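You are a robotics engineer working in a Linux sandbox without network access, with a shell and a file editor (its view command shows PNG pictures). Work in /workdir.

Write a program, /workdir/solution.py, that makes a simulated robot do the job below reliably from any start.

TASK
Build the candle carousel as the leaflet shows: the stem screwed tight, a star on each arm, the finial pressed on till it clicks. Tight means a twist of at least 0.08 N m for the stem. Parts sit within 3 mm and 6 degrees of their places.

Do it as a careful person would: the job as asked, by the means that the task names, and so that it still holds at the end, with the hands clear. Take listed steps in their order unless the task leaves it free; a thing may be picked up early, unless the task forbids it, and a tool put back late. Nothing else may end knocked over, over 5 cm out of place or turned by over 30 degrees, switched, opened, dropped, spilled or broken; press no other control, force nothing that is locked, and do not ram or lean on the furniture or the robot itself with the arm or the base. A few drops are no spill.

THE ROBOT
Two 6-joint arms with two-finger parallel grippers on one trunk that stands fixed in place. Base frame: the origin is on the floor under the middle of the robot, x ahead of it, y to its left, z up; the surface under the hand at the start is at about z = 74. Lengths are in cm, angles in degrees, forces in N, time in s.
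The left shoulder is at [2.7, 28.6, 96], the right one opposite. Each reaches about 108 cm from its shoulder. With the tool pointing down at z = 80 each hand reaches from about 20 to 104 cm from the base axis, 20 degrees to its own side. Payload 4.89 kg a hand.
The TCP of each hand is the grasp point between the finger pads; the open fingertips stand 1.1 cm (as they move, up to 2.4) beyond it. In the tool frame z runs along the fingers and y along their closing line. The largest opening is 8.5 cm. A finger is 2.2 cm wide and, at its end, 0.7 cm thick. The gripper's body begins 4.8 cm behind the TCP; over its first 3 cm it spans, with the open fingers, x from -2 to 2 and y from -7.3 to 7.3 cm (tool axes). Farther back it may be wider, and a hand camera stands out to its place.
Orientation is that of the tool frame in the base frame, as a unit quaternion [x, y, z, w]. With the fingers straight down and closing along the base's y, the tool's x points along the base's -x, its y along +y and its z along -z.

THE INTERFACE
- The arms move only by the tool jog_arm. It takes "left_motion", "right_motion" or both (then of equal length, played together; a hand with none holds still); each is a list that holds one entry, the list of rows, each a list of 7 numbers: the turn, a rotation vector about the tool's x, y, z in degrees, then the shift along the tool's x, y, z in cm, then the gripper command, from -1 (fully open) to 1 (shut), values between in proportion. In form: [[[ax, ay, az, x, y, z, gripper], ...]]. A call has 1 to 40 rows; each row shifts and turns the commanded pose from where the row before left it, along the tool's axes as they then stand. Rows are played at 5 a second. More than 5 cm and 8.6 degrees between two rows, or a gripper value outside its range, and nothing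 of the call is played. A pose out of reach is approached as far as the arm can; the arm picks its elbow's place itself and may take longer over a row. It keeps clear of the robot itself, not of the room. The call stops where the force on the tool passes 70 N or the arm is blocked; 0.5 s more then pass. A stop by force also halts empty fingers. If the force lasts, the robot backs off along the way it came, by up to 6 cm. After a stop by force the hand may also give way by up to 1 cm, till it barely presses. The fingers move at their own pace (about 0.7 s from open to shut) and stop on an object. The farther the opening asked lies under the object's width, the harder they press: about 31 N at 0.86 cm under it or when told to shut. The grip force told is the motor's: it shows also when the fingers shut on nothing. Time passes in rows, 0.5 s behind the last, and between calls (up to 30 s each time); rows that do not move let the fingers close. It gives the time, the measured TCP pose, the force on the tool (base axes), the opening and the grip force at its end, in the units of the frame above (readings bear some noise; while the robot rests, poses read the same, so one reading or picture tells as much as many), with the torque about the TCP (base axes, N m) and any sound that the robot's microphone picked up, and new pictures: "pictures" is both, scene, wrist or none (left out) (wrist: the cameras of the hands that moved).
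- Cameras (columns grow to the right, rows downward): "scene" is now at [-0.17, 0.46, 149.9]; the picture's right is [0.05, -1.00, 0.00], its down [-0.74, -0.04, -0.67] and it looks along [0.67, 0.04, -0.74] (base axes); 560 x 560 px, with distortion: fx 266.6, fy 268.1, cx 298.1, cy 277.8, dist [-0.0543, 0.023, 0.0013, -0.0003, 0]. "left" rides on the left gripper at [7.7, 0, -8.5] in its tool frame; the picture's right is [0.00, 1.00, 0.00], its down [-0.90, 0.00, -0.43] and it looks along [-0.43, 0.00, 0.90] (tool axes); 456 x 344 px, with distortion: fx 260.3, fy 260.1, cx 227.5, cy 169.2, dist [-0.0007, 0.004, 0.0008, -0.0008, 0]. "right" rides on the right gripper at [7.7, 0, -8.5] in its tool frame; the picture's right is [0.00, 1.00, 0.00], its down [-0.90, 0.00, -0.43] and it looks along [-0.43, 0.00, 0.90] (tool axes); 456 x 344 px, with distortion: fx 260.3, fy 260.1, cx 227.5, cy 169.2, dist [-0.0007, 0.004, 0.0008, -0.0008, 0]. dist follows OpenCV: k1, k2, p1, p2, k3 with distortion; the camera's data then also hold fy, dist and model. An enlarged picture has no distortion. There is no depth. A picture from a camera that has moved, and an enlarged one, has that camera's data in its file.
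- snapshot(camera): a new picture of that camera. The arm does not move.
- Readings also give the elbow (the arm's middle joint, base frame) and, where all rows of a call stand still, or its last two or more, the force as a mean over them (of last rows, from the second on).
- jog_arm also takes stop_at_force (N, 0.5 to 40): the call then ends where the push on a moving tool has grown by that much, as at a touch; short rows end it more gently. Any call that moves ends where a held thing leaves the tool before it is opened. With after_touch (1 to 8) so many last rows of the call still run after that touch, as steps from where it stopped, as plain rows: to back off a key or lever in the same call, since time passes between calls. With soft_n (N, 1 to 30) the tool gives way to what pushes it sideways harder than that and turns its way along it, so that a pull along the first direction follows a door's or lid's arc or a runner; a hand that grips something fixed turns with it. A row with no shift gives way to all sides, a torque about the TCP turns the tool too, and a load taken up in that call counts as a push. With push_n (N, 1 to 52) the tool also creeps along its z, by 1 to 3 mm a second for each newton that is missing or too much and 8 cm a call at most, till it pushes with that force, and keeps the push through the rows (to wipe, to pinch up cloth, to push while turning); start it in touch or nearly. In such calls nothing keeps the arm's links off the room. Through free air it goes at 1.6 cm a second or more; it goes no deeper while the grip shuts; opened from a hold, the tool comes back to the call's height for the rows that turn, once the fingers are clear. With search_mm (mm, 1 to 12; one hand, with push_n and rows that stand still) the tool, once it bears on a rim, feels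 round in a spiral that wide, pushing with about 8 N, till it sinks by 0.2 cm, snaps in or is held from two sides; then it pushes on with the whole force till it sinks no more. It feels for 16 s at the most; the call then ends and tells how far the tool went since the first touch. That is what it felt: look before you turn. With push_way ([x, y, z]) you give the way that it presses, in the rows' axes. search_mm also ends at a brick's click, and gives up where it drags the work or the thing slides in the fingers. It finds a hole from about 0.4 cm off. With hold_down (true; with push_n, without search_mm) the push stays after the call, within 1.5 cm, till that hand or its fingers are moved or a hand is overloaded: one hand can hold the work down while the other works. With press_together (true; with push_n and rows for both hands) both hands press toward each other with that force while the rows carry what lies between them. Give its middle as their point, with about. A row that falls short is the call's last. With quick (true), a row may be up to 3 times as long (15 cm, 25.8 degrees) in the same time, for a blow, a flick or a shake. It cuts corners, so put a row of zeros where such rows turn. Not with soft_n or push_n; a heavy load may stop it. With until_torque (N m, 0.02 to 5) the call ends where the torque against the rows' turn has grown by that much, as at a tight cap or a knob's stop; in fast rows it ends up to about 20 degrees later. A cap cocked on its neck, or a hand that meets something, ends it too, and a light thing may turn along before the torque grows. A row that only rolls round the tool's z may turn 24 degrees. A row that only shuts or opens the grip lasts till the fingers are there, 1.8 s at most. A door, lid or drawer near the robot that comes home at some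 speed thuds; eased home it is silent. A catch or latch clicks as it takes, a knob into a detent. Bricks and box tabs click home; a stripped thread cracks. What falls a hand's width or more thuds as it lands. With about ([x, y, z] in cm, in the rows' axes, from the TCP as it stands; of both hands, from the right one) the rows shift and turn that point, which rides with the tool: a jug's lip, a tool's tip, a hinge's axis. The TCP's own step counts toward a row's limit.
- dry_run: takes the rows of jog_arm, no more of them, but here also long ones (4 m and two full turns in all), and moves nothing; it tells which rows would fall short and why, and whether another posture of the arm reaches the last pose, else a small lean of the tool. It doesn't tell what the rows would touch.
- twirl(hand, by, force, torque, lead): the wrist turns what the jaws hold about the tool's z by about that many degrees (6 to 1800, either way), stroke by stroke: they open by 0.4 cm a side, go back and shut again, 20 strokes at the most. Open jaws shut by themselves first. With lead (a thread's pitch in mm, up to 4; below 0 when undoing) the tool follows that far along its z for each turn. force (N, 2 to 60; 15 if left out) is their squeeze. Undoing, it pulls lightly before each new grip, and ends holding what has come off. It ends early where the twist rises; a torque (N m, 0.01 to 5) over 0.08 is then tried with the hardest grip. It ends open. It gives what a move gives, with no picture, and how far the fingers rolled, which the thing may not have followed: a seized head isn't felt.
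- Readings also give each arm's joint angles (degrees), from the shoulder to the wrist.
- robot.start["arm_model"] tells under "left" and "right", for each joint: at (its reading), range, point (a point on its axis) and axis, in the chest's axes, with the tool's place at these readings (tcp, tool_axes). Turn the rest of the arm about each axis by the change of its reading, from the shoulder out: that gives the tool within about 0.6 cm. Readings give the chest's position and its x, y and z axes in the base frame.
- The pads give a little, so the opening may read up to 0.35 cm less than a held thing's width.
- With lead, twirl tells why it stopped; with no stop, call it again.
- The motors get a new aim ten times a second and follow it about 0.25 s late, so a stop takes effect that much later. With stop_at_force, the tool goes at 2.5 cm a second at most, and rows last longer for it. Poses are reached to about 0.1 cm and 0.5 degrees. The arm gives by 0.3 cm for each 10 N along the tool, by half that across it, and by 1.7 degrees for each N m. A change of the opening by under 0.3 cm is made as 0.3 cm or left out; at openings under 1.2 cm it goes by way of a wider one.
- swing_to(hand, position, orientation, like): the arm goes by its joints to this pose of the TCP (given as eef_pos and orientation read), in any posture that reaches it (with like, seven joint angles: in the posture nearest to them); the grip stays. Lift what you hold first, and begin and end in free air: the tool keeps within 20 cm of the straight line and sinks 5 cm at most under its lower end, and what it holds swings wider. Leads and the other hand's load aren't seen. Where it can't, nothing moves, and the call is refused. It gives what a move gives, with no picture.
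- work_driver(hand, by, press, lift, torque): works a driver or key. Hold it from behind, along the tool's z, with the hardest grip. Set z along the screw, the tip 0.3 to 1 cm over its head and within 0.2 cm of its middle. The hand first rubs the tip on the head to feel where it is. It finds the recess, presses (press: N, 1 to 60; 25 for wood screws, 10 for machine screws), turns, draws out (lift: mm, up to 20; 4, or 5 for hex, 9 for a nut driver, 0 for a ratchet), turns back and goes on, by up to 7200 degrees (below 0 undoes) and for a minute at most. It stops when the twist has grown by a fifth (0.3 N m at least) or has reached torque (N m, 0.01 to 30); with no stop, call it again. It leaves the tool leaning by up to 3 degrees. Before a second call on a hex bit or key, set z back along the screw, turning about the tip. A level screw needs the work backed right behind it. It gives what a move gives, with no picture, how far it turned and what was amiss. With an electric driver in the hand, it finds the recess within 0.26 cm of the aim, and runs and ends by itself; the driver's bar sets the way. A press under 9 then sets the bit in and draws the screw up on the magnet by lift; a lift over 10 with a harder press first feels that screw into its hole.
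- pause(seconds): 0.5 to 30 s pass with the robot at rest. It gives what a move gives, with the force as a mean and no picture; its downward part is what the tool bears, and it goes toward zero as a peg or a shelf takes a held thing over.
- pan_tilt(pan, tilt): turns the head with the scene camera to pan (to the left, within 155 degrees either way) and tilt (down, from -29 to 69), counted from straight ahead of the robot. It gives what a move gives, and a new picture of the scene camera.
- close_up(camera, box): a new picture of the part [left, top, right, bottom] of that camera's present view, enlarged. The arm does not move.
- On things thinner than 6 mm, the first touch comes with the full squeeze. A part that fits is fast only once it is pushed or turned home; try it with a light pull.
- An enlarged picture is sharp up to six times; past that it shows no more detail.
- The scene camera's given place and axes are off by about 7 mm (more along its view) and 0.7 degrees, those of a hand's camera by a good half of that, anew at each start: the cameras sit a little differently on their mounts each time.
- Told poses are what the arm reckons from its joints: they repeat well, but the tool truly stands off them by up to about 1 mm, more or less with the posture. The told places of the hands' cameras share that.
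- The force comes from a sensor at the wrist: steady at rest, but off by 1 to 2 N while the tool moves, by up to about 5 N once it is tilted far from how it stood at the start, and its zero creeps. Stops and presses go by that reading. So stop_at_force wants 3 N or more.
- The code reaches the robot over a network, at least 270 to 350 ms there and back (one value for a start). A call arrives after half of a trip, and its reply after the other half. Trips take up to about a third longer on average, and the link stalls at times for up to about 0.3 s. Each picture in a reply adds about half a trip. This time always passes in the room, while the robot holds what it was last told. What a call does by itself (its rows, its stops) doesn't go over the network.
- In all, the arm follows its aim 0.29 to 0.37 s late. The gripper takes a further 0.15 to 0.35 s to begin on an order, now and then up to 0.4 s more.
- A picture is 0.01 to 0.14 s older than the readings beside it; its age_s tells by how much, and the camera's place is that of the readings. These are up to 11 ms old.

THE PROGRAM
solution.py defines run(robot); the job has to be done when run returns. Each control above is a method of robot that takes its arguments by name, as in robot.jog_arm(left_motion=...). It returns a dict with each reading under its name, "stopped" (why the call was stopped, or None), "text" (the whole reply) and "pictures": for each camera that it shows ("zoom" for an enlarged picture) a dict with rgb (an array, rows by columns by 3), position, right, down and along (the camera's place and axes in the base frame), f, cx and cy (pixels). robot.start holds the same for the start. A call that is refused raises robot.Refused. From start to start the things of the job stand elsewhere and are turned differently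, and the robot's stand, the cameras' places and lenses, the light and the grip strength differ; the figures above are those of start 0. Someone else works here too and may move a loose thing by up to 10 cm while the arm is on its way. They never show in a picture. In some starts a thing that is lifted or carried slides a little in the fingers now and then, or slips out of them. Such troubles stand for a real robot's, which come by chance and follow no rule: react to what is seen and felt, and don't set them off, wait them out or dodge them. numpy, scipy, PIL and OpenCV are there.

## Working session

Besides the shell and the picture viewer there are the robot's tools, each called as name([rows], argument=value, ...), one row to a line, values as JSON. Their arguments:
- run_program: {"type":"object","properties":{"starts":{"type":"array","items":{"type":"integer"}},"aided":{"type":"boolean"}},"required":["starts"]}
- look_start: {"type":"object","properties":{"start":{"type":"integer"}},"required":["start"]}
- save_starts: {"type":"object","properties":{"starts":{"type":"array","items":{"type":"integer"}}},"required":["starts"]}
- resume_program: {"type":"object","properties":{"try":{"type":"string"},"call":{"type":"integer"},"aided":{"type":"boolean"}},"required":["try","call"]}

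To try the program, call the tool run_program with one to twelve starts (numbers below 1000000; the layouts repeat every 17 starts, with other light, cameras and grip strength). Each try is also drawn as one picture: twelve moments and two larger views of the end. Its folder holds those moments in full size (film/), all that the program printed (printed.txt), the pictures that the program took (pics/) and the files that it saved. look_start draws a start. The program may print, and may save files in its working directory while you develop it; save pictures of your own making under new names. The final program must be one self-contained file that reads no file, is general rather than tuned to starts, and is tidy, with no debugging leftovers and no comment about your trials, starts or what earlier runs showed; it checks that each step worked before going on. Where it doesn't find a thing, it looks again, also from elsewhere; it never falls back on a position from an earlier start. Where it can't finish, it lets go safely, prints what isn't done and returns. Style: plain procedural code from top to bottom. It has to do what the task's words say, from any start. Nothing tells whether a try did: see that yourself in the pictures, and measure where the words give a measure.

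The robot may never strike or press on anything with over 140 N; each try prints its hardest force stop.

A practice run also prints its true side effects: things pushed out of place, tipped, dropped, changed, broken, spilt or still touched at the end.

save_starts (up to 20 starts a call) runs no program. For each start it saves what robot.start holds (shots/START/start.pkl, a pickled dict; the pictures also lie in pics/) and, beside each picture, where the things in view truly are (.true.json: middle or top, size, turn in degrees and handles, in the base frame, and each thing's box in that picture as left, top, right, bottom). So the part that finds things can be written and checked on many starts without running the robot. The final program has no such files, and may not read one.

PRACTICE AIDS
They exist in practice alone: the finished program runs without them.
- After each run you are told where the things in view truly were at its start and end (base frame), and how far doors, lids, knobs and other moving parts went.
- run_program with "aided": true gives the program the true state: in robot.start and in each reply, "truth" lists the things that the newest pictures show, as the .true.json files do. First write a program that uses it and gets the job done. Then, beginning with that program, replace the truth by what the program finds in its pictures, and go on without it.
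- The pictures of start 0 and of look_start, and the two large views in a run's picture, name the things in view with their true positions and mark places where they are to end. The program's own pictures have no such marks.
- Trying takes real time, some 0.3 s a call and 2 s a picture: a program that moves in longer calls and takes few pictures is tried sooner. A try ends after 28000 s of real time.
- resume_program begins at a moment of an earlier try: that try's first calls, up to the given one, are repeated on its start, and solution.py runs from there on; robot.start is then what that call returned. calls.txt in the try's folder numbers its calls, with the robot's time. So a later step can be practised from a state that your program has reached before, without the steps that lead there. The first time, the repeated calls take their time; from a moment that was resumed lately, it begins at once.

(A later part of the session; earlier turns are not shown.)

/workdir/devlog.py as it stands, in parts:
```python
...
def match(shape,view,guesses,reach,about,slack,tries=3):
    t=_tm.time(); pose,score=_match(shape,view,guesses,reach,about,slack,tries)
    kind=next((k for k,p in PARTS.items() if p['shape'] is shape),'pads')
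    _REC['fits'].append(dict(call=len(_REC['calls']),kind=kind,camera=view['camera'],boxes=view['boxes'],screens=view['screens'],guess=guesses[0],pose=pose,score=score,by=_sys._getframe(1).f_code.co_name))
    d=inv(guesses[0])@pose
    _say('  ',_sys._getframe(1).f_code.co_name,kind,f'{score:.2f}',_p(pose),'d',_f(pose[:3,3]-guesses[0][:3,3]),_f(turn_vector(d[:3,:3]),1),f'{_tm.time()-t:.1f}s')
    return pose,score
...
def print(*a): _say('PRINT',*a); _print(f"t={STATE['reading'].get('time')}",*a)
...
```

run_program(starts=[0,2,3,4,5,6,7,8,9,10,11,12], aided=true)

```text
start 0: the program ran to its end; ended at 80 s after 50 calls; force stops 0; side effects: none; picture: runs/015_start0/film.png
truly, at the start (base frame, cm): carousel base middle [92.1, -2.8, 75.3], turned -89.0 degrees; red tea light middle [74.1, -16.7, 74.7], turned 152.0 degrees; red tea light middle [79.8, -24.3, 74.7], turned -152.0 degrees; red tea light middle [72.0, -29.3, 74.7], turned 176.0 degrees; three-armed crown middle [80.8, 22.2, 76.1], turned -93.0 degrees; star charm middle [92.9, -17.5, 78.9], turned -175.0 degrees; star charm middle [93.5, -24.5, 78.9], turned -175.0 degrees; star charm middle [94.0, -31.5, 78.9], turned -175.0 degrees; fan wheel middle [83.1, 34.1, 76.4], turned -93.0 degrees; stem middle [81.9, 12.2, 82.7], turned 177.0 degrees; finial middle [78.0, -40.1, 75.3], turned 167.0 degrees; peg board middle [82.5, 23.1, 75.4], turned -93.0 degrees
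truly, at the end (base frame, cm): carousel base middle [96.7, 5.9, 75.3], turned -86.0 degrees; red tea light middle [74.1, -16.7, 74.7], turned 152.0 degrees; red tea light middle [79.8, -24.3, 74.7], turned -152.0 degrees; red tea light middle [72.0, -29.3, 74.7], turned 176.0 degrees; three-armed crown middle [80.8, 22.2, 76.1], turned -93.0 degrees; star charm middle [92.9, -17.5, 78.9], turned -175.0 degrees; star charm middle [93.5, -24.5, 78.9], turned -175.0 degrees; star charm middle [94.0, -31.5, 78.9], turned -175.0 degrees; fan wheel middle [83.1, 34.1, 76.4], turned -93.0 degrees; stem middle [81.9, 12.2, 82.7], turned 177.0 degrees; finial middle [78.0, -40.1, 75.3], turned 167.0 degrees; peg board middle [82.5, 23.1, 75.4], turned -93.0 degrees; star stand middle [93.7, -24.5, 77.6], turned -85.0 degrees
t=27.4 Setback: the base was not where the fingers came down.
t=38.9 Setback: the right hand did not get where it was sent.
t=50.6 Setback: the right hand did not get where it was sent.
t=62.7 Setback: the right hand did not get where it was sent.
t=75.3 Setback: the right hand did not get where it was sent.
t=80.2 Not done: the base, the tea lights, the stem, the crown, the stars, the fan, the finial
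real 108s

start 2: the program ran to its end; ended at 348 s after 155 calls; force stops 0; side effects: none; picture: runs/015_start2/film.png
truly, at the start (base frame, cm): carousel base middle [87.7, -7.7, 75.3], turned -76.0 degrees; red tea light middle [73.9, -14.0, 74.7], turned -162.0 degrees; red tea light middle [76.3, -24.8, 74.7], turned 169.0 degrees; red tea light middle [83.9, -35.4, 74.7], turned 169.0 degrees; three-armed crown middle [92.4, 24.7, 76.1], turned -102.0 degrees; star charm middle [94.1, -24.4, 78.9], turned -169.0 degrees; star charm middle [95.4, -31.3, 78.9], turned -169.0 degrees; star charm middle [96.7, -38.2, 78.9], turned -169.0 degrees; fan wheel middle [96.3, 36.2, 76.4], turned -102.0 degrees; stem middle [91.9, 14.6, 82.7], turned 168.0 degrees; finial middle [76.0, -42.6, 75.3], turned 159.0 degrees; star stand middle [95.6, -31.3, 77.6], turned -79.0 degrees
truly, at the end (base frame, cm): carousel base middle [71.3, -1.1, 75.3], turned -76.0 degrees; red tea light middle [75.6, 0.0, 75.6], turned -163.0 degrees; red tea light middle [68.3, 2.1, 75.6], turned -162.0 degrees; red tea light middle [70.0, -5.3, 75.6], turned -177.0 degrees; three-armed crown middle [69.8, -1.5, 86.5], turned -76.0 degrees; star charm middle [94.1, -24.4, 78.9], turned -169.0 degrees; star charm middle [95.3, -31.3, 78.9], turned -169.0 degrees; star charm middle [96.6, -38.2, 78.9], turned -170.0 degrees; fan wheel middle [96.3, 36.2, 76.4], turned -102.0 degrees; stem middle [71.3, -1.1, 83.2], turned 167.0 degrees; finial middle [76.0, -42.6, 75.3], turned 159.0 degrees; peg board middle [94.1, 25.4, 75.4], turned -102.0 degrees; star stand middle [95.5, -31.3, 77.6], turned -79.0 degrees
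t=326.6 Setback: the right hand did not get where it was sent.
t=327.6 Setback: the right hand did not get where it was sent.
t=328.8 Setback: the right hand did not get where it was sent.
t=330.0 Setback: the right hand did not get where it was sent.
t=331.3 Setback: the right hand did not get where it was sent.
t=347.4 Not done: the stars, the fan, the finial
real 470s

start 3: the program ran to its end; ended at 872 s after 460 calls; force stops 0; side effects: none; picture: runs/015_start3/film.png
truly, at the start (base frame, cm): carousel base middle [85.6, -3.9, 75.3], turned -65.0 degrees; red tea light middle [75.8, -19.1, 74.7], turned 153.0 degrees; red tea light middle [76.1, -26.0, 74.7], turned 164.0 degrees; red tea light middle [75.8, -37.3, 74.7], turned -145.0 degrees; three-armed crown middle [89.3, 24.1, 76.1], turned -64.0 degrees; star charm middle [94.9, -27.5, 78.9], turned 167.0 degrees; star charm middle [93.4, -34.3, 78.9], turned 167.0 degrees; star charm middle [91.8, -41.1, 78.9], turned 167.0 degrees; fan wheel middle [85.6, 35.6, 76.4], turned -64.0 degrees; stem middle [95.1, 15.8, 82.7], turned -154.0 degrees; finial middle [71.4, -31.2, 75.3], turned -178.0 degrees
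truly, at the end (base frame, cm): carousel base middle [71.1, -1.9, 75.3], turned -65.0 degrees; red tea light middle [67.5, 0.6, 75.6], turned 163.0 degrees; red tea light middle [75.1, -0.1, 75.6], turned -141.0 degrees; red tea light middle [70.7, -6.3, 75.6], turned -120.0 degrees; three-armed crown middle [69.7, -2.6, 86.5], turned -65.0 degrees; star charm middle [76.5, -5.6, 84.7], turned -35.0 degrees; star charm middle [65.2, -4.7, 84.7], turned -155.0 degrees; star charm middle [71.6, 4.7, 84.7], turned 86.0 degrees; fan wheel middle [71.2, -1.9, 88.6], turned -95.0 degrees; stem middle [71.1, -1.9, 83.2], turned -159.0 degrees; finial middle [71.5, -31.2, 75.3], turned -177.0 degrees; peg board middle [90.3, 25.7, 75.4], turned -64.0 degrees; star stand middle [93.5, -34.3, 77.6], turned -103.0 degrees
t=591.8 Setback: the finial would not go on.
t=654.5 Setback: the finial would not go on.
t=724.7 Setback: the finial would not go on.
t=793.6 Setback: the finial would not go on.
t=857.2 Setback: the finial would not go on.
t=871.4 Not done: the finial
real 1287s

start 4: the program ran to its end; ended at 613 s after 285 calls; force stops 0; side effects: none; picture: runs/015_start4/film.png
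truly, at the start (base frame, cm): carousel base middle [88.6, -3.5, 75.3], turned -77.0 degrees; red tea light middle [71.6, -14.9, 74.7], turned -145.0 degrees; red tea light middle [80.8, -27.5, 74.7], turned -163.0 degrees; red tea light middle [71.4, -32.5, 74.7], turned 154.0 degrees; three-armed crown middle [82.1, 21.2, 76.1], turned -100.0 degrees; star charm middle [95.3, -22.3, 78.9], turned 177.0 degrees; star charm middle [94.9, -29.3, 78.9], turned 177.0 degrees; star charm middle [94.5, -36.3, 78.9], turned 177.0 degrees; fan wheel middle [85.7, 32.8, 76.4], turned -100.0 degrees; stem middle [82.0, 11.1, 82.7], turned 170.0 degrees; finial middle [87.2, -46.0, 75.3], turned 148.0 degrees; peg board middle [83.9, 21.9, 75.4], turned -100.0 degrees; star stand middle [95.1, -29.3, 77.6], turned -93.0 degrees
truly, at the end (base frame, cm): carousel base middle [71.1, -2.1, 75.3], turned -77.0 degrees; red tea light middle [69.8, -6.3, 75.6], turned -162.0 degrees; red tea light middle [75.3, -1.0, 75.6], turned -135.0 degrees; red tea light middle [68.1, 1.1, 75.6], turned -178.0 degrees; three-armed crown middle [69.5, -2.4, 86.5], turned -77.0 degrees; star charm middle [75.5, -6.8, 84.7], turned -47.0 degrees; star charm middle [64.7, -3.5, 84.7], turned -167.0 degrees; star charm middle [73.0, 4.2, 84.7], turned 72.0 degrees; fan wheel middle [71.1, -2.1, 88.6], turned -123.0 degrees; stem middle [71.1, -2.1, 83.2], turned 169.0 degrees; finial middle [71.1, -2.1, 91.2], turned -169.0 degrees; peg board middle [83.9, 21.9, 75.4], turned -100.0 degrees; star stand middle [95.1, -29.3, 77.6], turned -93.0 degrees
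t=407.5 Setback: the right hand did not get where it was sent.
t=408.9 Setback: the right hand did not get where it was sent.
t=612.5 The carousel is built.
real 857s

start 5: the program ran to its end; ended at 467 s after 151 calls; force stops 0; side effects: none; picture: runs/015_start5/film.png
truly, at the start (base frame, cm): carousel base middle [88.8, -4.9, 75.3], turned -83.0 degrees; red tea light middle [72.6, -10.2, 74.7], turned 165.0 degrees; red tea light middle [73.0, -23.8, 74.7], turned 178.0 degrees; red tea light middle [81.1, -31.6, 74.7], turned -180.0 degrees; three-armed crown middle [75.7, 20.8, 76.1], turned -96.0 degrees; star charm middle [91.3, -23.2, 78.9], turned -178.0 degrees; star charm middle [91.5, -30.2, 78.9], turned -178.0 degrees; star charm middle [91.8, -37.2, 78.9], turned -178.0 degrees; fan wheel middle [78.5, 32.5, 76.4], turned -96.0 degrees; stem middle [76.2, 10.7, 82.7], turned 174.0 degrees; finial middle [78.6, -44.1, 75.3], turned 157.0 degrees; peg board middle [77.4, 21.6, 75.4], turned -96.0 degrees; star stand middle [91.7, -30.2, 77.6], turned -88.0 degrees
truly, at the end (base frame, cm): carousel base middle [71.3, 0.4, 75.3], turned -84.0 degrees; red tea light middle [75.7, 0.9, 75.6], turned 111.0 degrees; red tea light middle [68.7, 4.0, 75.6], turned -161.0 degrees; red tea light middle [69.5, -3.6, 75.6], turned -159.0 degrees; three-armed crown middle [69.7, 0.2, 86.5], turned -83.0 degrees; star charm middle [91.3, -23.2, 78.9], turned -178.0 degrees; star charm middle [91.5, -30.2, 78.9], turned -178.0 degrees; star charm middle [91.7, -37.2, 80.0], turned -180.0 degrees; fan wheel middle [78.5, 32.5, 76.4], turned -96.0 degrees; stem middle [71.3, 0.4, 83.2], turned 168.0 degrees; finial middle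 [78.6, -44.1, 75.3], turned 157.0 degrees; peg board middle [77.4, 21.6, 75.4], turned -96.0 degrees; star stand middle [91.7, -30.2, 77.6], turned -88.0 degrees
t=446.6 Setback: the right hand did not get where it was sent.
t=447.7 Setback: the right hand did not get where it was sent.
t=448.8 Setback: the right hand did not get where it was sent.
t=449.9 Setback: the right hand did not get where it was sent.
t=451.1 Setback: the right hand did not get where it was sent.
t=466.3 Not done: the stars, the fan, the finial
real 609s

start 6: the program ran to its end; ended at 775 s after 413 calls; force stops 0; side effects: none; picture: runs/015_start6/film.png
truly, at the start (base frame, cm): carousel base middle [87.1, -4.4, 75.3], turned -65.0 degrees; red tea light middle [81.9, -18.1, 74.7], turned -161.0 degrees; red tea light middle [77.0, -24.5, 74.7], turned -174.0 degrees; red tea light middle [84.0, -24.6, 74.7], turned -158.0 degrees; three-armed crown middle [82.8, 19.8, 76.1], turned -96.0 degrees; star charm middle [93.8, -28.7, 78.9], turned -175.0 degrees; star charm middle [94.5, -35.6, 78.9], turned -175.0 degrees; star charm middle [95.1, -42.6, 78.9], turned -175.0 degrees; fan wheel middle [85.7, 31.5, 76.4], turned -96.0 degrees; stem middle [83.3, 9.6, 82.7], turned 174.0 degrees; finial middle [77.0, -29.3, 75.3], turned 168.0 degrees; peg board middle [84.5, 20.6, 75.4], turned -96.0 degrees; star stand middle [94.6, -35.6, 77.6], turned -85.0 degrees
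truly, at the end (base frame, cm): carousel base middle [71.2, -2.0, 75.3], turned -65.0 degrees; red tea light middle [67.5, 0.5, 75.6], turned -151.0 degrees; red tea light middle [70.7, -6.4, 75.6], turned 150.0 degrees; red tea light middle [75.2, -0.1, 75.6], turned -118.0 degrees; three-armed crown middle [69.7, -2.7, 86.5], turned -64.0 degrees; star charm middle [65.4, -4.8, 84.4], turned -155.0 degrees; star charm middle [71.8, 4.5, 84.6], turned 85.0 degrees; star charm middle [87.7, -19.8, 74.8], turned -160.0 degrees; fan wheel middle [85.7, 31.5, 76.4], turned -96.0 degrees; stem middle [71.2, -2.0, 83.2], turned 169.0 degrees; finial middle [77.0, -29.3, 75.3], turned 168.0 degrees; peg board middle [84.5, 20.6, 75.4], turned -96.0 degrees; star stand middle [94.6, -35.6, 77.6], turned -85.0 degrees
t=346.2 Setback: the right hand did not get where it was sent.
t=348.6 Setback: the star slipped out of the fingers.
t=493.8 Setback: the star was not found.
t=563.3 Setback: the star was not found.
t=633.3 Setback: the star was not found.
t=702.3 Setback: the star was not found.
t=770.3 Setback: the star was not found.
t=775.3 Not done: the stars, the fan, the finial
real 1041s

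start 7: the program ran to its end; ended at 488 s after 215 calls; force stops 0; side effects: none; picture: runs/015_start7/film.png
truly, at the start (base frame, cm): carousel base middle [88.9, -5.7, 75.3], turned -114.0 degrees; red tea light middle [75.5, -13.9, 74.7], turned -155.0 degrees; red tea light middle [83.3, -27.4, 74.7], turned -168.0 degrees; red tea light middle [74.5, -35.3, 74.7], turned 165.0 degrees; three-armed crown middle [90.4, 23.1, 76.1], turned -66.0 degrees; star charm middle [93.9, -21.4, 78.9], turned -179.0 degrees; star charm middle [94.1, -28.4, 78.9], turned -179.0 degrees; star charm middle [94.2, -35.4, 78.9], turned -179.0 degrees; fan wheel middle [87.1, 34.7, 76.4], turned -66.0 degrees; stem middle [95.9, 14.6, 82.7], turned -156.0 degrees; finial middle [88.7, -42.3, 75.3], turned 153.0 degrees; peg board middle [91.5, 24.7, 75.4], turned -66.0 degrees; star stand middle [94.2, -28.4, 77.6], turned -89.0 degrees
truly, at the end (base frame, cm): carousel base middle [71.3, -1.8, 75.3], turned -114.0 degrees; red tea light middle [70.9, 2.5, 75.6], turned -117.0 degrees; red tea light middle [75.3, -3.7, 75.6], turned -147.0 degrees; red tea light middle [67.7, -4.4, 75.6], turned -174.0 degrees; three-armed crown middle [70.1, -0.8, 86.6], turned -133.0 degrees; star charm middle [94.0, -21.4, 78.9], turned -179.0 degrees; star charm middle [94.1, -28.4, 78.9], turned -178.0 degrees; star charm middle [77.4, 0.0, 84.3], turned -15.0 degrees; fan wheel middle [87.1, 34.7, 76.4], turned -66.0 degrees; stem middle [71.3, -1.8, 83.2], turned -164.0 degrees; finial middle [88.7, -42.3, 75.3], turned 153.0 degrees; peg board middle [91.5, 24.7, 75.4], turned -66.0 degrees; star stand middle [94.2, -28.4, 77.6], turned -89.0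 degrees
t=344.2 Setback: the star does not sit in its place.
t=452.2 Setback: the star would not go on.
t=453.8 Setback: the right hand did not get where it was sent.
t=470.5 Setback: the star would not go on.
t=470.5 Setback: the star would not go on.
t=488.1 Not done: the stars, the fan, the finial
real 716s

start 8: the program ran to its end; ended at 393 s after 149 calls; force stops 0; side effects: none; picture: runs/015_start8/film.png
truly, at the start (base frame, cm): carousel base middle [85.4, -4.6, 75.3], turned -91.0 degrees; red tea light middle [79.4, -18.9, 74.7], turned 173.0 degrees; red tea light middle [86.5, -27.0, 74.7], turned 165.0 degrees; red tea light middle [70.6, -21.9, 74.7], turned -149.0 degrees; three-armed crown middle [91.2, 23.5, 76.1], turned -114.0 degrees; star charm middle [99.1, -22.9, 78.9], turned 166.0 degrees; star charm middle [97.4, -29.7, 78.9], turned 166.0 degrees; star charm middle [95.6, -36.5, 78.9], turned 166.0 degrees; fan wheel middle [97.6, 33.8, 76.4], turned -114.0 degrees; stem middle [88.5, 13.7, 82.7], turned 156.0 degrees; finial middle [85.2, -43.2, 75.3], turned -173.0 degrees; peg board middle [93.0, 23.7, 75.4], turned -114.0 degrees
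truly, at the end (base frame, cm): carousel base middle [71.2, -2.0, 75.3], turned -92.0 degrees; red tea light middle [69.1, 1.9, 75.6], turned -159.0 degrees; red tea light middle [68.9, -5.8, 75.6], turned 179.0 degrees; red tea light middle [75.6, -2.2, 75.6], turned -136.0 degrees; three-armed crown middle [69.6, -2.0, 86.5], turned -91.0 degrees; star charm middle [99.1, -22.9, 78.9], turned 166.0 degrees; star charm middle [97.4, -29.7, 78.9], turned 166.0 degrees; star charm middle [95.6, -36.5, 78.9], turned 165.0 degrees; fan wheel middle [97.6, 33.8, 76.4], turned -114.0 degrees; stem middle [71.2, -2.0, 83.2], turned 140.0 degrees; finial middle [85.2, -43.2, 75.3], turned -173.0 degrees; peg board middle [93.0, 23.7, 75.4], turned -114.0 degrees; star stand middle [97.5, -29.8, 77.6], turned -104.0 degrees
t=371.2 Setback: the right hand did not get where it was sent.
t=372.5 Setback: the right hand did not get where it was sent.
t=373.7 Setback: the right hand did not get where it was sent.
t=375.1 Setback: the right hand did not get where it was sent.
t=376.3 Setback: the right hand did not get where it was sent.
t=393.0 Not done: the stars, the fan, the finial
real 509s

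start 9: the program ran to its end; ended at 323 s after 211 calls; force stops 0; side effects: none; picture: runs/015_start9/film.png
truly, at the start (base frame, cm): carousel base middle [89.3, -8.0, 75.3], turned -90.0 degrees; red tea light middle [74.0, -16.4, 74.7], turned -153.0 degrees; red tea light middle [83.7, -27.4, 74.7], turned 150.0 degrees; red tea light middle [75.0, -27.4, 74.7], turned -150.0 degrees; three-armed crown middle [89.7, 19.5, 76.1], turned -66.0 degrees; star charm middle [94.9, -21.5, 78.9], turned 178.0 degrees; star charm middle [94.7, -28.5, 78.9], turned 178.0 degrees; star charm middle [94.5, -35.5, 78.9], turned 178.0 degrees; fan wheel middle [86.3, 31.1, 76.4], turned -66.0 degrees; stem middle [95.3, 11.0, 82.7], turned -156.0 degrees; finial middle [80.8, -44.6, 75.3], turned -179.0 degrees; peg board middle [90.8, 21.0, 75.4], turned -66.0 degrees
truly, at the end (base frame, cm): carousel base middle [71.3, -2.1, 75.3], turned -90.0 degrees; red tea light middle [75.6, -2.1, 75.6], turned -153.0 degrees; red tea light middle [69.0, 1.8, 75.6], turned -178.0 degrees; red tea light middle [69.1, -5.9, 75.6], turned -135.0 degrees; three-armed crown middle [84.8, 16.4, 76.1], turned -86.0 degrees; star charm middle [94.9, -21.5, 78.9], turned 178.0 degrees; star charm middle [94.7, -28.5, 78.9], turned 178.0 degrees; star charm middle [94.5, -35.5, 78.9], turned 178.0 degrees; fan wheel middle [86.1, 28.6, 76.4], turned -89.0 degrees; stem middle [77.2, 6.5, 75.2], turned -26.0 degrees; finial middle [80.8, -44.6, 75.3], turned -179.0 degrees; peg board middle [86.4, 17.5, 75.4], turned -88.0 degrees; star stand middle [94.9, -28.5, 77.6], turned -92.0 degrees
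t=31.8 Setback: the base did not come along.
t=173.4 Setback: the stem slipped out of the fingers.
t=209.1 Setback: the stem was not found.
t=245.7 Setback: the stem was not found.
t=281.7 Setback: the stem was not found.
t=318.2 Setback: the stem was not found.
t=322.6 Not done: the stem, the crown, the stars, the fan, the finial
real 433s

start 10: the program ran to its end; ended at 358 s after 150 calls; force stops 0; side effects: none; picture: runs/015_start10/film.png
truly, at the start (base frame, cm): carousel base middle [90.9, -7.8, 75.3], turned -89.0 degrees; red tea light middle [74.7, -11.7, 74.7], turned -170.0 degrees; red tea light middle [83.5, -23.1, 74.7], turned 166.0 degrees; red tea light middle [83.9, -34.6, 74.7], turned 169.0 degrees; three-armed crown middle [77.1, 20.4, 76.1], turned -65.0 degrees; star charm middle [93.2, -27.3, 78.9], turned -179.0 degrees; star charm middle [93.3, -34.3, 78.9], turned -179.0 degrees; star charm middle [93.4, -41.3, 78.9], turned -179.0 degrees; fan wheel middle [73.5, 31.9, 76.4], turned -65.0 degrees; stem middle [82.8, 12.0, 82.7], turned -155.0 degrees; finial middle [78.9, -34.4, 75.3], turned -165.0 degrees; peg board middle [78.2, 22.0, 75.4], turned -65.0 degrees
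truly, at the end (base frame, cm): carousel base middle [71.9, 0.5, 75.3], turned -89.0 degrees; red tea light middle [69.6, 4.3, 75.6], turned 175.0 degrees; red tea light middle [76.2, 0.5, 75.6], turned -177.0 degrees; red tea light middle [69.7, -3.3, 75.6], turned -175.0 degrees; three-armed crown middle [70.2, 0.5, 86.5], turned -89.0 degrees; star charm middle [93.2, -27.3, 78.9], turned -180.0 degrees; star charm middle [93.2, -34.3, 78.9], turned -179.0 degrees; star charm middle [93.3, -41.3, 78.9], turned 180.0 degrees; fan wheel middle [73.5, 31.9, 76.4], turned -65.0 degrees; stem middle [71.9, 0.5, 83.2], turned -168.0 degrees; finial middle [78.9, -34.4, 75.3], turned -165.0 degrees; peg board middle [78.2, 22.0, 75.4], turned -65.0 degrees; star stand middle [93.5, -34.3, 77.6], turned -90.0 degrees
t=334.8 Setback: the right hand did not get where it was sent.
t=336.0 Setback: the right hand did not get where it was sent.
t=337.3 Setback: the right hand did not get where it was sent.
t=338.6 Setback: the right hand did not get where it was sent.
t=339.8 Setback: the right hand did not get where it was sent.
t=357.5 Not done: the stars, the fan, the finial
real 486s

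start 11: the program ran to its end; ended at 807 s after 425 calls; force stops 0; side effects: none; picture: runs/015_start11/film.png
truly, at the start (base frame, cm): carousel base middle [85.5, -5.9, 75.3], turned -57.0 degrees; red tea light middle [79.8, -21.2, 74.7], turned 169.0 degrees; red tea light middle [77.2, -28.8, 74.7], turned 170.0 degrees; red tea light middle [85.3, -39.5, 74.7], turned -172.0 degrees; three-armed crown middle [88.5, 19.3, 76.1], turned -101.0 degrees; star charm middle [93.4, -24.4, 78.9], turned -178.0 degrees; star charm middle [93.6, -31.4, 78.9], turned -178.0 degrees; star charm middle [93.9, -38.4, 78.9], turned -178.0 degrees; fan wheel middle [92.4, 30.8, 76.4], turned -101.0 degrees; stem middle [88.1, 9.2, 82.7], turned 169.0 degrees; finial middle [79.4, -40.6, 75.3], turned 169.0 degrees; peg board middle [90.3, 20.0, 75.4], turned -101.0 degrees
truly, at the end (base frame, cm): carousel base middle [71.2, -2.1, 75.3], turned -57.0 degrees; red tea light middle [71.5, -6.4, 75.6], turned -172.0 degrees; red tea light middle [74.9, 0.3, 75.6], turned -172.0 degrees; red tea light middle [67.3, -0.1, 75.6], turned -139.0 degrees; three-armed crown middle [71.2, -0.5, 86.5], turned -178.0 degrees; star charm middle [70.9, 4.5, 84.5], turned 91.0 degrees; star charm middle [77.0, -5.2, 84.5], turned -27.0 degrees; star charm middle [64.5, -16.1, 74.3], turned -9.0 degrees; fan wheel middle [92.4, 30.8, 76.4], turned -101.0 degrees; stem middle [71.2, -2.1, 83.2], turned 159.0 degrees; finial middle [79.4, -40.6, 75.3], turned 169.0 degrees; peg board middle [90.3, 20.0, 75.4], turned -101.0 degrees; star stand middle [93.8, -31.4, 77.6], turned -88.0 degrees
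t=36.6 Setback: the base did not come along.
t=364.4 Setback: the right hand did not get where it was sent.
t=366.6 Setback: the star slipped out of the fingers.
t=516.8 Setback: the star was not found.
t=584.3 Setback: the star was not found.
t=656.6 Setback: the star was not found.
t=730.5 Setback: the star was not found.
t=801.8 Setback: the star was not found.
t=806.7 Not done: the stars, the fan, the finial
real 1085s

start 12: the program ran to its end; ended at 555 s after 251 calls; force stops 0; side effects: none; picture: runs/015_start12/film.png
truly, at the start (base frame, cm): carousel base middle [89.8, -5.5, 75.3], turned -65.0 degrees; red tea light middle [82.3, -20.0, 74.7], turned 159.0 degrees; red tea light middle [76.6, -26.8, 74.7], turned -174.0 degrees; red tea light middle [76.8, -37.3, 74.7], turned -148.0 degrees; three-armed crown middle [82.7, 23.7, 76.1], turned -91.0 degrees; star charm middle [91.5, -21.2, 78.9], turned -169.0 degrees; star charm middle [92.8, -28.1, 78.9], turned -169.0 degrees; star charm middle [94.2, -35.0, 78.9], turned -169.0 degrees; fan wheel middle [84.5, 35.7, 76.4], turned -91.0 degrees; stem middle [84.1, 13.7, 82.7], turned 179.0 degrees; finial middle [88.8, -42.7, 75.3], turned -155.0 degrees; peg board middle [84.3, 24.7, 75.4], turned -91.0 degrees
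truly, at the end (base frame, cm): carousel base middle [71.3, -1.9, 75.3], turned -65.0 degrees; red tea light middle [70.9, -6.4, 75.6], turned -176.0 degrees; red tea light middle [75.3, -0.1, 75.6], turned -149.0 degrees; red tea light middle [67.7, 0.6, 75.6], turned -123.0 degrees; three-armed crown middle [69.9, -2.6, 86.5], turned -65.0 degrees; star charm middle [76.6, -5.7, 84.7], turned -34.0 degrees; star charm middle [65.3, -4.6, 84.7], turned -156.0 degrees; star charm middle [71.9, 4.7, 84.7], turned 84.0 degrees; fan wheel middle [71.3, -1.9, 88.6], turned -110.0 degrees; stem middle [71.3, -1.9, 83.2], turned 174.0 degrees; finial middle [71.3, -1.9, 91.2], turned -130.0 degrees; peg board middle [84.3, 24.7, 75.4], turned -91.0 degrees; star stand middle [93.0, -28.1, 77.6], turned -79.0 degrees
t=554.6 The carousel is built.
real 774s
```

```bash
cd /workdir; for s in 0 2 4 6; do echo "== $s"; grep -n -m1 -B4 "did not get" runs/015_start$s/log.txt | cut -c1-220; done; python3 - <<'EOF'
import pickle
for s,t in ((0,38.9),(2,326.6),(4,407.5),(6,346.2)):
    rec=pickle.load(open(f'/workdir/runs/015_start{s}/rec.pkl','rb'))
    for i,(c,a,r) in enumerate(rec['calls']):
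        if r.get('time')==t and c=='jog_arm':
            print(s,i,len(a['right_motion'][0]),r['stopped'],r['right_eef_pos'],r['right_joint angles'],r['right_wrist_force'],r['right_finger_gap']); print(r['text'][:300].replace('\n',' | '))
EOF
```

```text
== 0
9-[20|27.4] PRINT Setback: the base was not where the fingers came down.
10-[23|30.6] survey sta(94.3 -31.4) sta(93.6 -24.4) sta(92.9 -17.4) bas(96.8 6.0) tea(72.0 -29.2) tea(80.0 -24.4) tea(74.4 -16.8) fan(82.8 33.6) ste(82.0 12.0) cro(82.4 22.0) fin(78.0 -40.0)
11-[26|33.8] survey sta(94.3 -31.4) sta(93.6 -24.4) sta(92.9 -17.4) bas(96.8 6.0) tea(72.0 -29.2) tea(74.0 -16.8) tea(80.0 -24.4) fan(82.8 34.0) ste(81.6 12.4) cro(82.4 22.0) fin(78.0 -40.0)
12-[27|38.9]     jog_arm r (92.33 3.54 87.74) F (0.4 0.3 0.6) gap 8.47  ['right hand out of reach, approached as far as the arm can: row 11 (row 11: joint 3 at its end (1 is at the shoulder); short by 1.5 cm and 1.0 degr
13:[27|38.9] PRINT Setback: the right hand did not get where it was sent.
== 2
112-[141|316.0]    sight star 0.58 (96.82 -38.14 80.27) yaw -169.5 tilt 0.1 d (0.02 -0.01 0.04) (-0.0 -0.0 0.3) 0.4s
113-[142|318.2] home_in miss (-0.025 -0.058 0.022)
114-[143|319.7] set_fingers 0.0 -> 1.25 F(0.3 0.0 -0.4)
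115-[145|326.6]     jog_arm r (78.51 1.36 97.06) F (-0.2 -0.7 -0.2) gap 1.25  ['right hand out of reach, approached as far as the arm can: row 19 (row 19: joint 3 at its end (1 is at the shoulder); short by 2.9 cm and 7.
116:[145|326.6] PRINT Setback: the right hand did not get where it was sent.
== 4
136-[178|398.2]    sight star 0.61 (94.75 -36.23 80.29) yaw 176.9 tilt 0.1 d (0.06 0.01 0.04) (-0.1 0.0 0.2) 0.4s
137-[178|398.2] home_in miss (0.044 0.036 -0.011)
138-[179|401.0] set_fingers 0.0 -> 1.25 F(-0.7 -0.1 0.6)
139-[181|407.5]     jog_arm r (78.07 1.20 97.23) F (0.3 -1.3 -1.1) gap 1.25  ['right hand out of reach, approached as far as the arm can: row 17 (row 17: joint 3 at its end (1 is at the shoulder); short by 2.1 cm and 5.0
140:[181|407.5] PRINT Setback: the right hand did not get where it was sent.
== 6
112-[144|337.6]    sight star 0.59 (95.27 -42.59 80.28) yaw -174.8 tilt 0.1 d (0.02 -0.00 -0.02) (0.0 0.1 0.2) 0.3s
113-[144|337.6] home_in miss (0.027 -0.012 0.053)
114-[145|340.2] set_fingers 0.0 -> 1.25 F(-2.0 0.9 0.1)
115-[147|346.2]     jog_arm r (80.74 -7.30 95.75) F (0.1 -0.5 -0.2) gap 0.0 stopped in row 14 (right hand): the held thing left the tool; the commanded pose is now th ['heard: thud']
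116:[147|346.2] PRINT Setback: the right hand did not get where it was sent.
0 26 12 None [92.33, 3.54, 87.74] [19.9, 80.3, 0.0, 1.8, 97.1, 89.8, 0.2] [0.4, 0.3, 0.6] 8.47
time: 38.9 | left_eef_pos: [70.04, 29.03, 109.0] | left_orientation: [0.035, 0.996, -0.003, 0.079] | left_wrist_force: [0.2, -0.7, 0.6] | left_torque: [0.1, 0.04, 0.0] | left_finger_gap: 8.51 | left_grip_force: 0.0 | left_joint angles: [-0.6, 15.5, 0.0, 82.7, 107.3, 89.3, -4.6] | left_elbow: [17.41, 41.42, 136.9] | r
2 144 21 None [78.51, 1.36, 97.06] [24.9, 69.9, 0.0, 3.2, 65.1, 100.8, 124.6] [-0.2, -0.7, -0.2] 1.25
time: 326.6 | left_eef_pos: [69.85, 28.96, 109.07] | left_orientation: [0.033, 0.996, 0.0, 0.081] | left_wrist_force: [-0.2, 1.0, -0.4] | left_torque: [-0.13, -0.05, -0.01] | left_finger_gap: 8.52 | left_grip_force: 0.1 | left_joint angles: [-0.5, 15.2, 0.0, 83.1, 107.7, 89.6, -4.2] | left_elbow: [17.2, 41.4, 136.9
4 180 19 None [78.07, 1.2, 97.23] [24.9, 70.1, 0.0, 2.3, 63.5, 100.8, 127.8] [0.3, -1.3, -1.1] 1.25
time: 407.5 | left_eef_pos: [70.02, 28.93, 109.11] | left_orientation: [0.036, 0.996, -0.001, 0.08] | left_wrist_force: [0.1, 0.7, -0.8] | left_torque: [-0.1, -0.02, -0.01] | left_finger_gap: 8.51 | left_grip_force: 0.0 | left_joint angles: [-0.5, 15.5, 0.0, 82.6, 107.3, 89.4, -4.5] | left_elbow: [17.4, 41.41, 136.
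6 146 19 stopped in row 14 (right hand): the held thing left the tool; the commanded pose is now the measured one [80.74, -7.3, 95.75] [18.9, 51.3, 0.0, 42.9, 93.5, 101.3, 89.2] [0.1, -0.5, -0.2] 0.0
time: 346.2 | left_eef_pos: [70.11, 28.98, 109.11] | left_orientation: [0.039, 0.996, -0.003, 0.081] | left_wrist_force: [0.4, -0.2, 0.0] | left_torque: [0.02, 0.05, 0.03] | left_finger_gap: 8.48 | left_grip_force: 0.0 | left_joint angles: [-0.6, 15.6, 0.0, 82.6, 107.4, 89.2, -5.1] | left_elbow: [17.4, 41.4, 136.89
```

```bash
cd /workdir && for s in 9 11; do echo "== $s"; grep -n -m1 -B12 -A3 "slipped" runs/015_start$s/log.txt | cut -c1-250; done; for s in 9 11; do grep -n -m1 -B7 -A3 "come along" runs/015_start$s/log.txt | cut -c1-200; done; grep -h "heard\|left the tool" runs/015_start*/log.txt | cut -c1-230
```

```text
== 9
71-[96|149.6] is_seated tea light True d (-0.00 -0.05 0.10) tilt 0.1 dyaw 0.1
72-[97|152.2] set_fingers 4.8 -> 4.77 F(0.3 -0.7 -0.4)
73-[99|153.8]    sight tea light 0.79 (69.07 -5.89 74.98) yaw 15.0 tilt 0.1 d (0.02 0.01 0.08) (0.1 -0.0 -0.0) 0.4s
74-[99|153.8] is_seated tea light True d (0.02 0.01 0.08) tilt 0.1 dyaw 0.0
75-[100|157.3] choose_grasp stem att (-5 -19 -5)
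76-[102|160.2]    sight stem 0.65 (95.35 10.94 75.16) yaw 0.0 tilt 0.1 d (-0.25 -0.26 -0.04) (0.1 0.0 0.0) 0.3s
77-[102|160.2] choose_grasp stem att (-5 -19 -4)
78-[105|166.7]    sight stem 0.71 (95.42 10.95 75.15) yaw 0.0 tilt 0.2 d (0.07 0.01 -0.01) (-0.1 0.2 0.0) 0.3s
79-[105|166.7] home_in miss (-0.001 -0.037 -0.058)
80-[106|169.1] set_fingers 0.0 -> 1.47 F(0.0 -1.1 1.8)
81-[107|170.9]     jog_arm l (95.04 11.05 88.63) F (-0.3 -1.0 1.5) gap 0.48 stopped in row 5 (left hand): the held thing left the tool; the commanded pose is now the  
82-[109|173.4]    sight base 0.56 (71.35 -2.12 74.07) yaw 0.5 tilt 0.1 d (0.09 -0.03 0.07) (0.0 -0.0 0.5) 0.6s
83:[109|173.4] PRINT Setback: the stem slipped out of the fingers.
84-[112|177.1] survey sta(95.0 -35.8) sta(95.2 -28.8) sta(95.4 -21.8) bas(71.2 -2.4) fan(86.4 28.8) ste(86.8 16.4) fin(80.8 -44.8)
85-[112|177.1] choose_grasp stem att (-4 -14 -7)
86-[114|181.3]    sight stem 0.09 (84.92 17.09 75.20) yaw -0.0 tilt 0.0 d (-1.88 0.69 0.00) (0.0 -0.0 0.0) 0.3s
== 11
117-[145|341.6] set_fingers 2.5 -> 2.53 F(-0.6 0.0 0.6)
118-[147|343.4]    sight crown 0.57 (71.22 -2.11 85.49) yaw -28.1 tilt 0.2 d (0.02 -0.03 -0.09) (-0.1 0.1 -0.6) 0.8s
119-[147|343.4] is_seated crown True d (0.02 -0.03 -0.09) tilt 0.2 dyaw -0.6
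120-[148|347.8] choose_grasp star att (1 -15 9)
121-[150|350.6]    sight star 0.57 (94.03 -38.29 80.25) yaw -178.3 tilt 0.1 d (0.19 0.31 -0.05) (-0.0 0.1 -0.3) 0.6s
122-[150|350.6] choose_grasp star att (-5 -14 -13)
123-[153|355.7]    sight star 0.56 (94.06 -38.29 80.28) yaw -178.3 tilt 0.1 d (0.03 -0.00 0.03) (-0.0 0.0 -0.0) 0.9s
124-[153|355.7] home_in miss (0.024 0.043 0.002)
125-[154|358.2] set_fingers 0.0 -> 1.16 F(0.0 0.1 0.0)
126-[156|364.4]     jog_arm r (78.52 -15.76 93.91) F (-0.2 0.1 -0.3) gap 0.0 stopped in row 17 (right hand): the held thing left the tool; the commanded pose is now th ['heard: thud']
127-[156|364.4] PRINT Setback: the right hand did not get where it was sent.
128-[158|366.6]    sight crown 0.56 (71.09 -1.99 85.58) yaw -28.1 tilt 0.1 d (-0.13 0.12 0.09) (-0.0 -0.2 0.0) 0.5s
129:[158|366.6] PRINT Setback: the star slipped out of the fingers.
130-[161|372.3] survey sta(93.8 -38.6) sta(93.6 -31.6) sta(93.4 -24.6) bas(71.2 -1.6) fan(92.4 30.4) fin(79.2 -40.4)
131-[161|372.3] choose_grasp star att (1 -15 9)
132-[163|377.0]    sight star 0.13 (92.92 -38.37 80.31) yaw 162.0 tilt 0.0 d (-0.92 0.23 0.01) (-0.0 -0.0 -20.0) 0.5s
7-[16|17.0] choose_grasp base att (5 -19 2)
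8-[19|23.0]    sight base 0.61 (89.26 -7.95 73.99) yaw 0.3 tilt 0.1 d (-0.02 -0.02 -0.01) (-0.0 -0.0 -0.1) 0.6s
9-[19|23.0] home_in miss (-0.044 -0.021 -0.017)
10-[20|25.7] set_fingers 0.0 -> 0.53 F(-0.3 0.1 0.0)
11-[21|28.8]     jog_arm r (79.19 -4.80 78.91) F (0.8 -0.2 0.4) gap 0.0 stopped in row 12 (right hand): the held thing left the tool; the commanded pose is now th 
12-[22|30.1] set_fingers 1.0 -> 1.01 F(0.5 -0.1 -0.2)
13-[24|31.8]    sight base 0.17 (79.45 -5.93 74.02) yaw 59.4 tilt 0.0 d (-0.15 -1.22 0.03) (-0.0 -0.0 59.0) 1.0s
14:[24|31.8] PRINT Setback: the base did not come along.
15-[27|36.2] survey sta(95.0 -35.4) sta(95.2 -28.4) sta(95.4 -21.4) bas(84.4 -6.4) tea(74.0 -16.4) tea(75.2 -27.6) tea(83.6 -27.6) fan(86.8 30.8) ste(95.6 11.2) cro(91.2 20.0) fin(80.8 -44.8)
16-[30|39.2] survey sta(94.6 -35.4) sta(94.8 -28.4) sta(95.0 -21.4) bas(84.4 -6.4) tea(74.0 -16.4) tea(83.6 -27.6) tea(75.2 -27.6) fan(86.8 30.8) ste(95.6 11.2) cro(91.2 20.0) fin(80.8 -44.8)
17-[32|43.8]    sight base 0.65 (84.07 -6.20 73.98) yaw 0.2 tilt 0.0 d (-0.33 0.20 -0.02) (-0.0 -0.0 -0.1) 2.0s
7-[16|18.7] choose_grasp base att (6 -19 2)
8-[19|25.5]    sight base 0.62 (85.49 -5.80 73.99) yaw 32.3 tilt 0.1 d (0.02 -0.02 0.04) (0.0 0.1 -0.1) 0.6s
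9-[20|28.1] home_in miss (0.049 0.007 0.085)
10-[21|29.9] set_fingers 0.0 -> 0.51 F(0.1 1.0 0.1)
11-[22|33.2]     jog_arm r (74.84 -3.18 78.87) F (0.2 0.5 -0.6) gap 0.0 stopped in row 13 (right hand): the held thing left the tool; the commanded pose is now th 
12-[23|34.7] set_fingers 1.0 -> 1.01 F(0.2 0.3 -0.6)
13-[25|36.6]    sight base 0.08 (75.21 -1.95 73.97) yaw 28.3 tilt 0.0 d (-0.11 1.09 0.02) (-0.0 -0.0 -4.1) 1.2s
14:[25|36.6] PRINT Setback: the base did not come along.
15-[28|41.3] survey sta(93.8 -38.6) sta(93.6 -31.6) sta(93.4 -24.6) bas(80.0 -4.0) tea(77.2 -28.8) tea(85.2 -39.6) tea(80.0 -21.2) fan(92.4 30.4) ste(88.0 9.2) cro(90.0 19.2) fin(79.2 -40.4)
16-[31|44.7] survey sta(93.8 -38.6) sta(93.6 -31.6) sta(93.4 -24.6) bas(80.0 -4.8) tea(77.2 -28.8) tea(85.2 -39.6) tea(80.0 -21.2) fan(92.4 30.4) ste(88.0 9.2) cro(90.0 19.2) fin(79.2 -40.8)
17-[33|49.3]    sight base 0.66 (79.88 -4.33 74.02) yaw 32.3 tilt 0.0 d (-0.12 0.47 0.02) (0.0 0.0 -0.1) 2.8s
[22|33.2]     jog_arm r (74.84 -3.18 78.87) F (0.2 0.5 -0.6) gap 0.0 stopped in row 13 (right hand): the held thing left the tool; the commanded pose is now th 
[156|364.4]     jog_arm r (78.52 -15.76 93.91) F (-0.2 0.1 -0.3) gap 0.0 stopped in row 17 (right hand): the held thing left the tool; the commanded pose is now th ['heard: thud']
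[249|550.3]     jog_arm r (71.21 -1.65 94.93) F (-0.3 0.1 2.5) gap 0.0 stopped in row 23 (right hand): the force on the tool changed by as much as was asked; the ['heard: snap']
[283|608.3]     jog_arm r (71.00 -1.64 94.89) F (-0.4 -0.8 1.0) gap 0.0 stopped in row 23 (right hand): the force on the tool changed by as much as was asked; the ['heard: snap']
[147|346.2]     jog_arm r (80.74 -7.30 95.75) F (0.1 -0.5 -0.2) gap 0.0 stopped in row 14 (right hand): the held thing left the tool; the commanded pose is now th ['heard: thud']
[21|28.8]     jog_arm r (79.19 -4.80 78.91) F (0.8 -0.2 0.4) gap 0.0 stopped in row 12 (right hand): the held thing left the tool; the commanded pose is now th 
[107|170.9]     jog_arm l (95.04 11.05 88.63) F (-0.3 -1.0 1.5) gap 0.48 stopped in row 5 (left hand): the held thing left the tool; the commanded pose is now the  
```

```bash
cd /workdir && for s in 0 2 3 4 5 6 7 8 9 10 11 12; do echo "== $s"; python3 - <<EOF
import re
last=None
for l in open('runs/015_start$s/log.txt'):
    m=re.match(r'\[(\d+)\|([\d.]+)\]\s+measure_load (\w+ ?\w*) ([\d.]+) .* d \((.*)\) \((.*)\)',l)
    if m:
        key=m[1]
        if key==last: continue
        last=key
        d=[float(x) for x in m[5].split()]; r=[float(x) for x in m[6].split()]
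        if max(map(abs,d))>0.1 or max(map(abs,r))>2.0: print('  ',m[1],m[2],m[3],m[4],d,r)
EOF
done
```

```text
== 0
== 2
   125 281.5 crown 0.56 [-0.02, -0.01, 0.01] [0.6, -0.1, -8.1]
== 3
   95 159.1 stem 0.66 [-0.11, 0.02, -0.02] [0.2, 0.8, 0.0]
   102 172.8 stem 0.63 [-0.11, 0.04, -0.01] [0.2, 0.9, 0.0]
   213 494.9 fan 0.71 [0.01, -0.0, -0.01] [0.0, -0.5, 8.3]
== 4
   128 298.9 crown 0.60 [-0.0, 0.02, -0.08] [-0.7, -0.6, -10.3]
   250 536.4 fan 0.69 [-0.01, -0.04, -0.03] [0.2, -0.1, -4.0]
== 5
   92 149.5 stem 0.65 [-0.13, -0.01, -0.06] [-0.2, 0.9, 0.0]
   99 162.9 stem 0.62 [-0.13, 0.08, -0.02] [0.4, 1.1, -0.0]
   125 406.6 crown 0.52 [-0.03, 0.01, -0.03] [0.2, -0.1, 5.7]
== 6
== 7
   170 395.6 star 0.55 [-0.0, -0.0, -0.02] [-0.0, 0.3, -11.6]
== 8
   95 164.7 stem 0.65 [-0.13, 0.1, -0.32] [0.5, 1.0, -0.0]
   126 341.9 crown 0.56 [-0.02, 0.0, 0.01] [1.0, 0.3, 5.1]
== 9
== 10
   127 305.8 crown 0.50 [-0.02, 0.02, 0.03] [1.2, -0.4, -5.0]
== 11
   137 319.0 crown 0.58 [0.04, 0.05, -0.02] [0.4, -0.3, -4.2]
== 12
```

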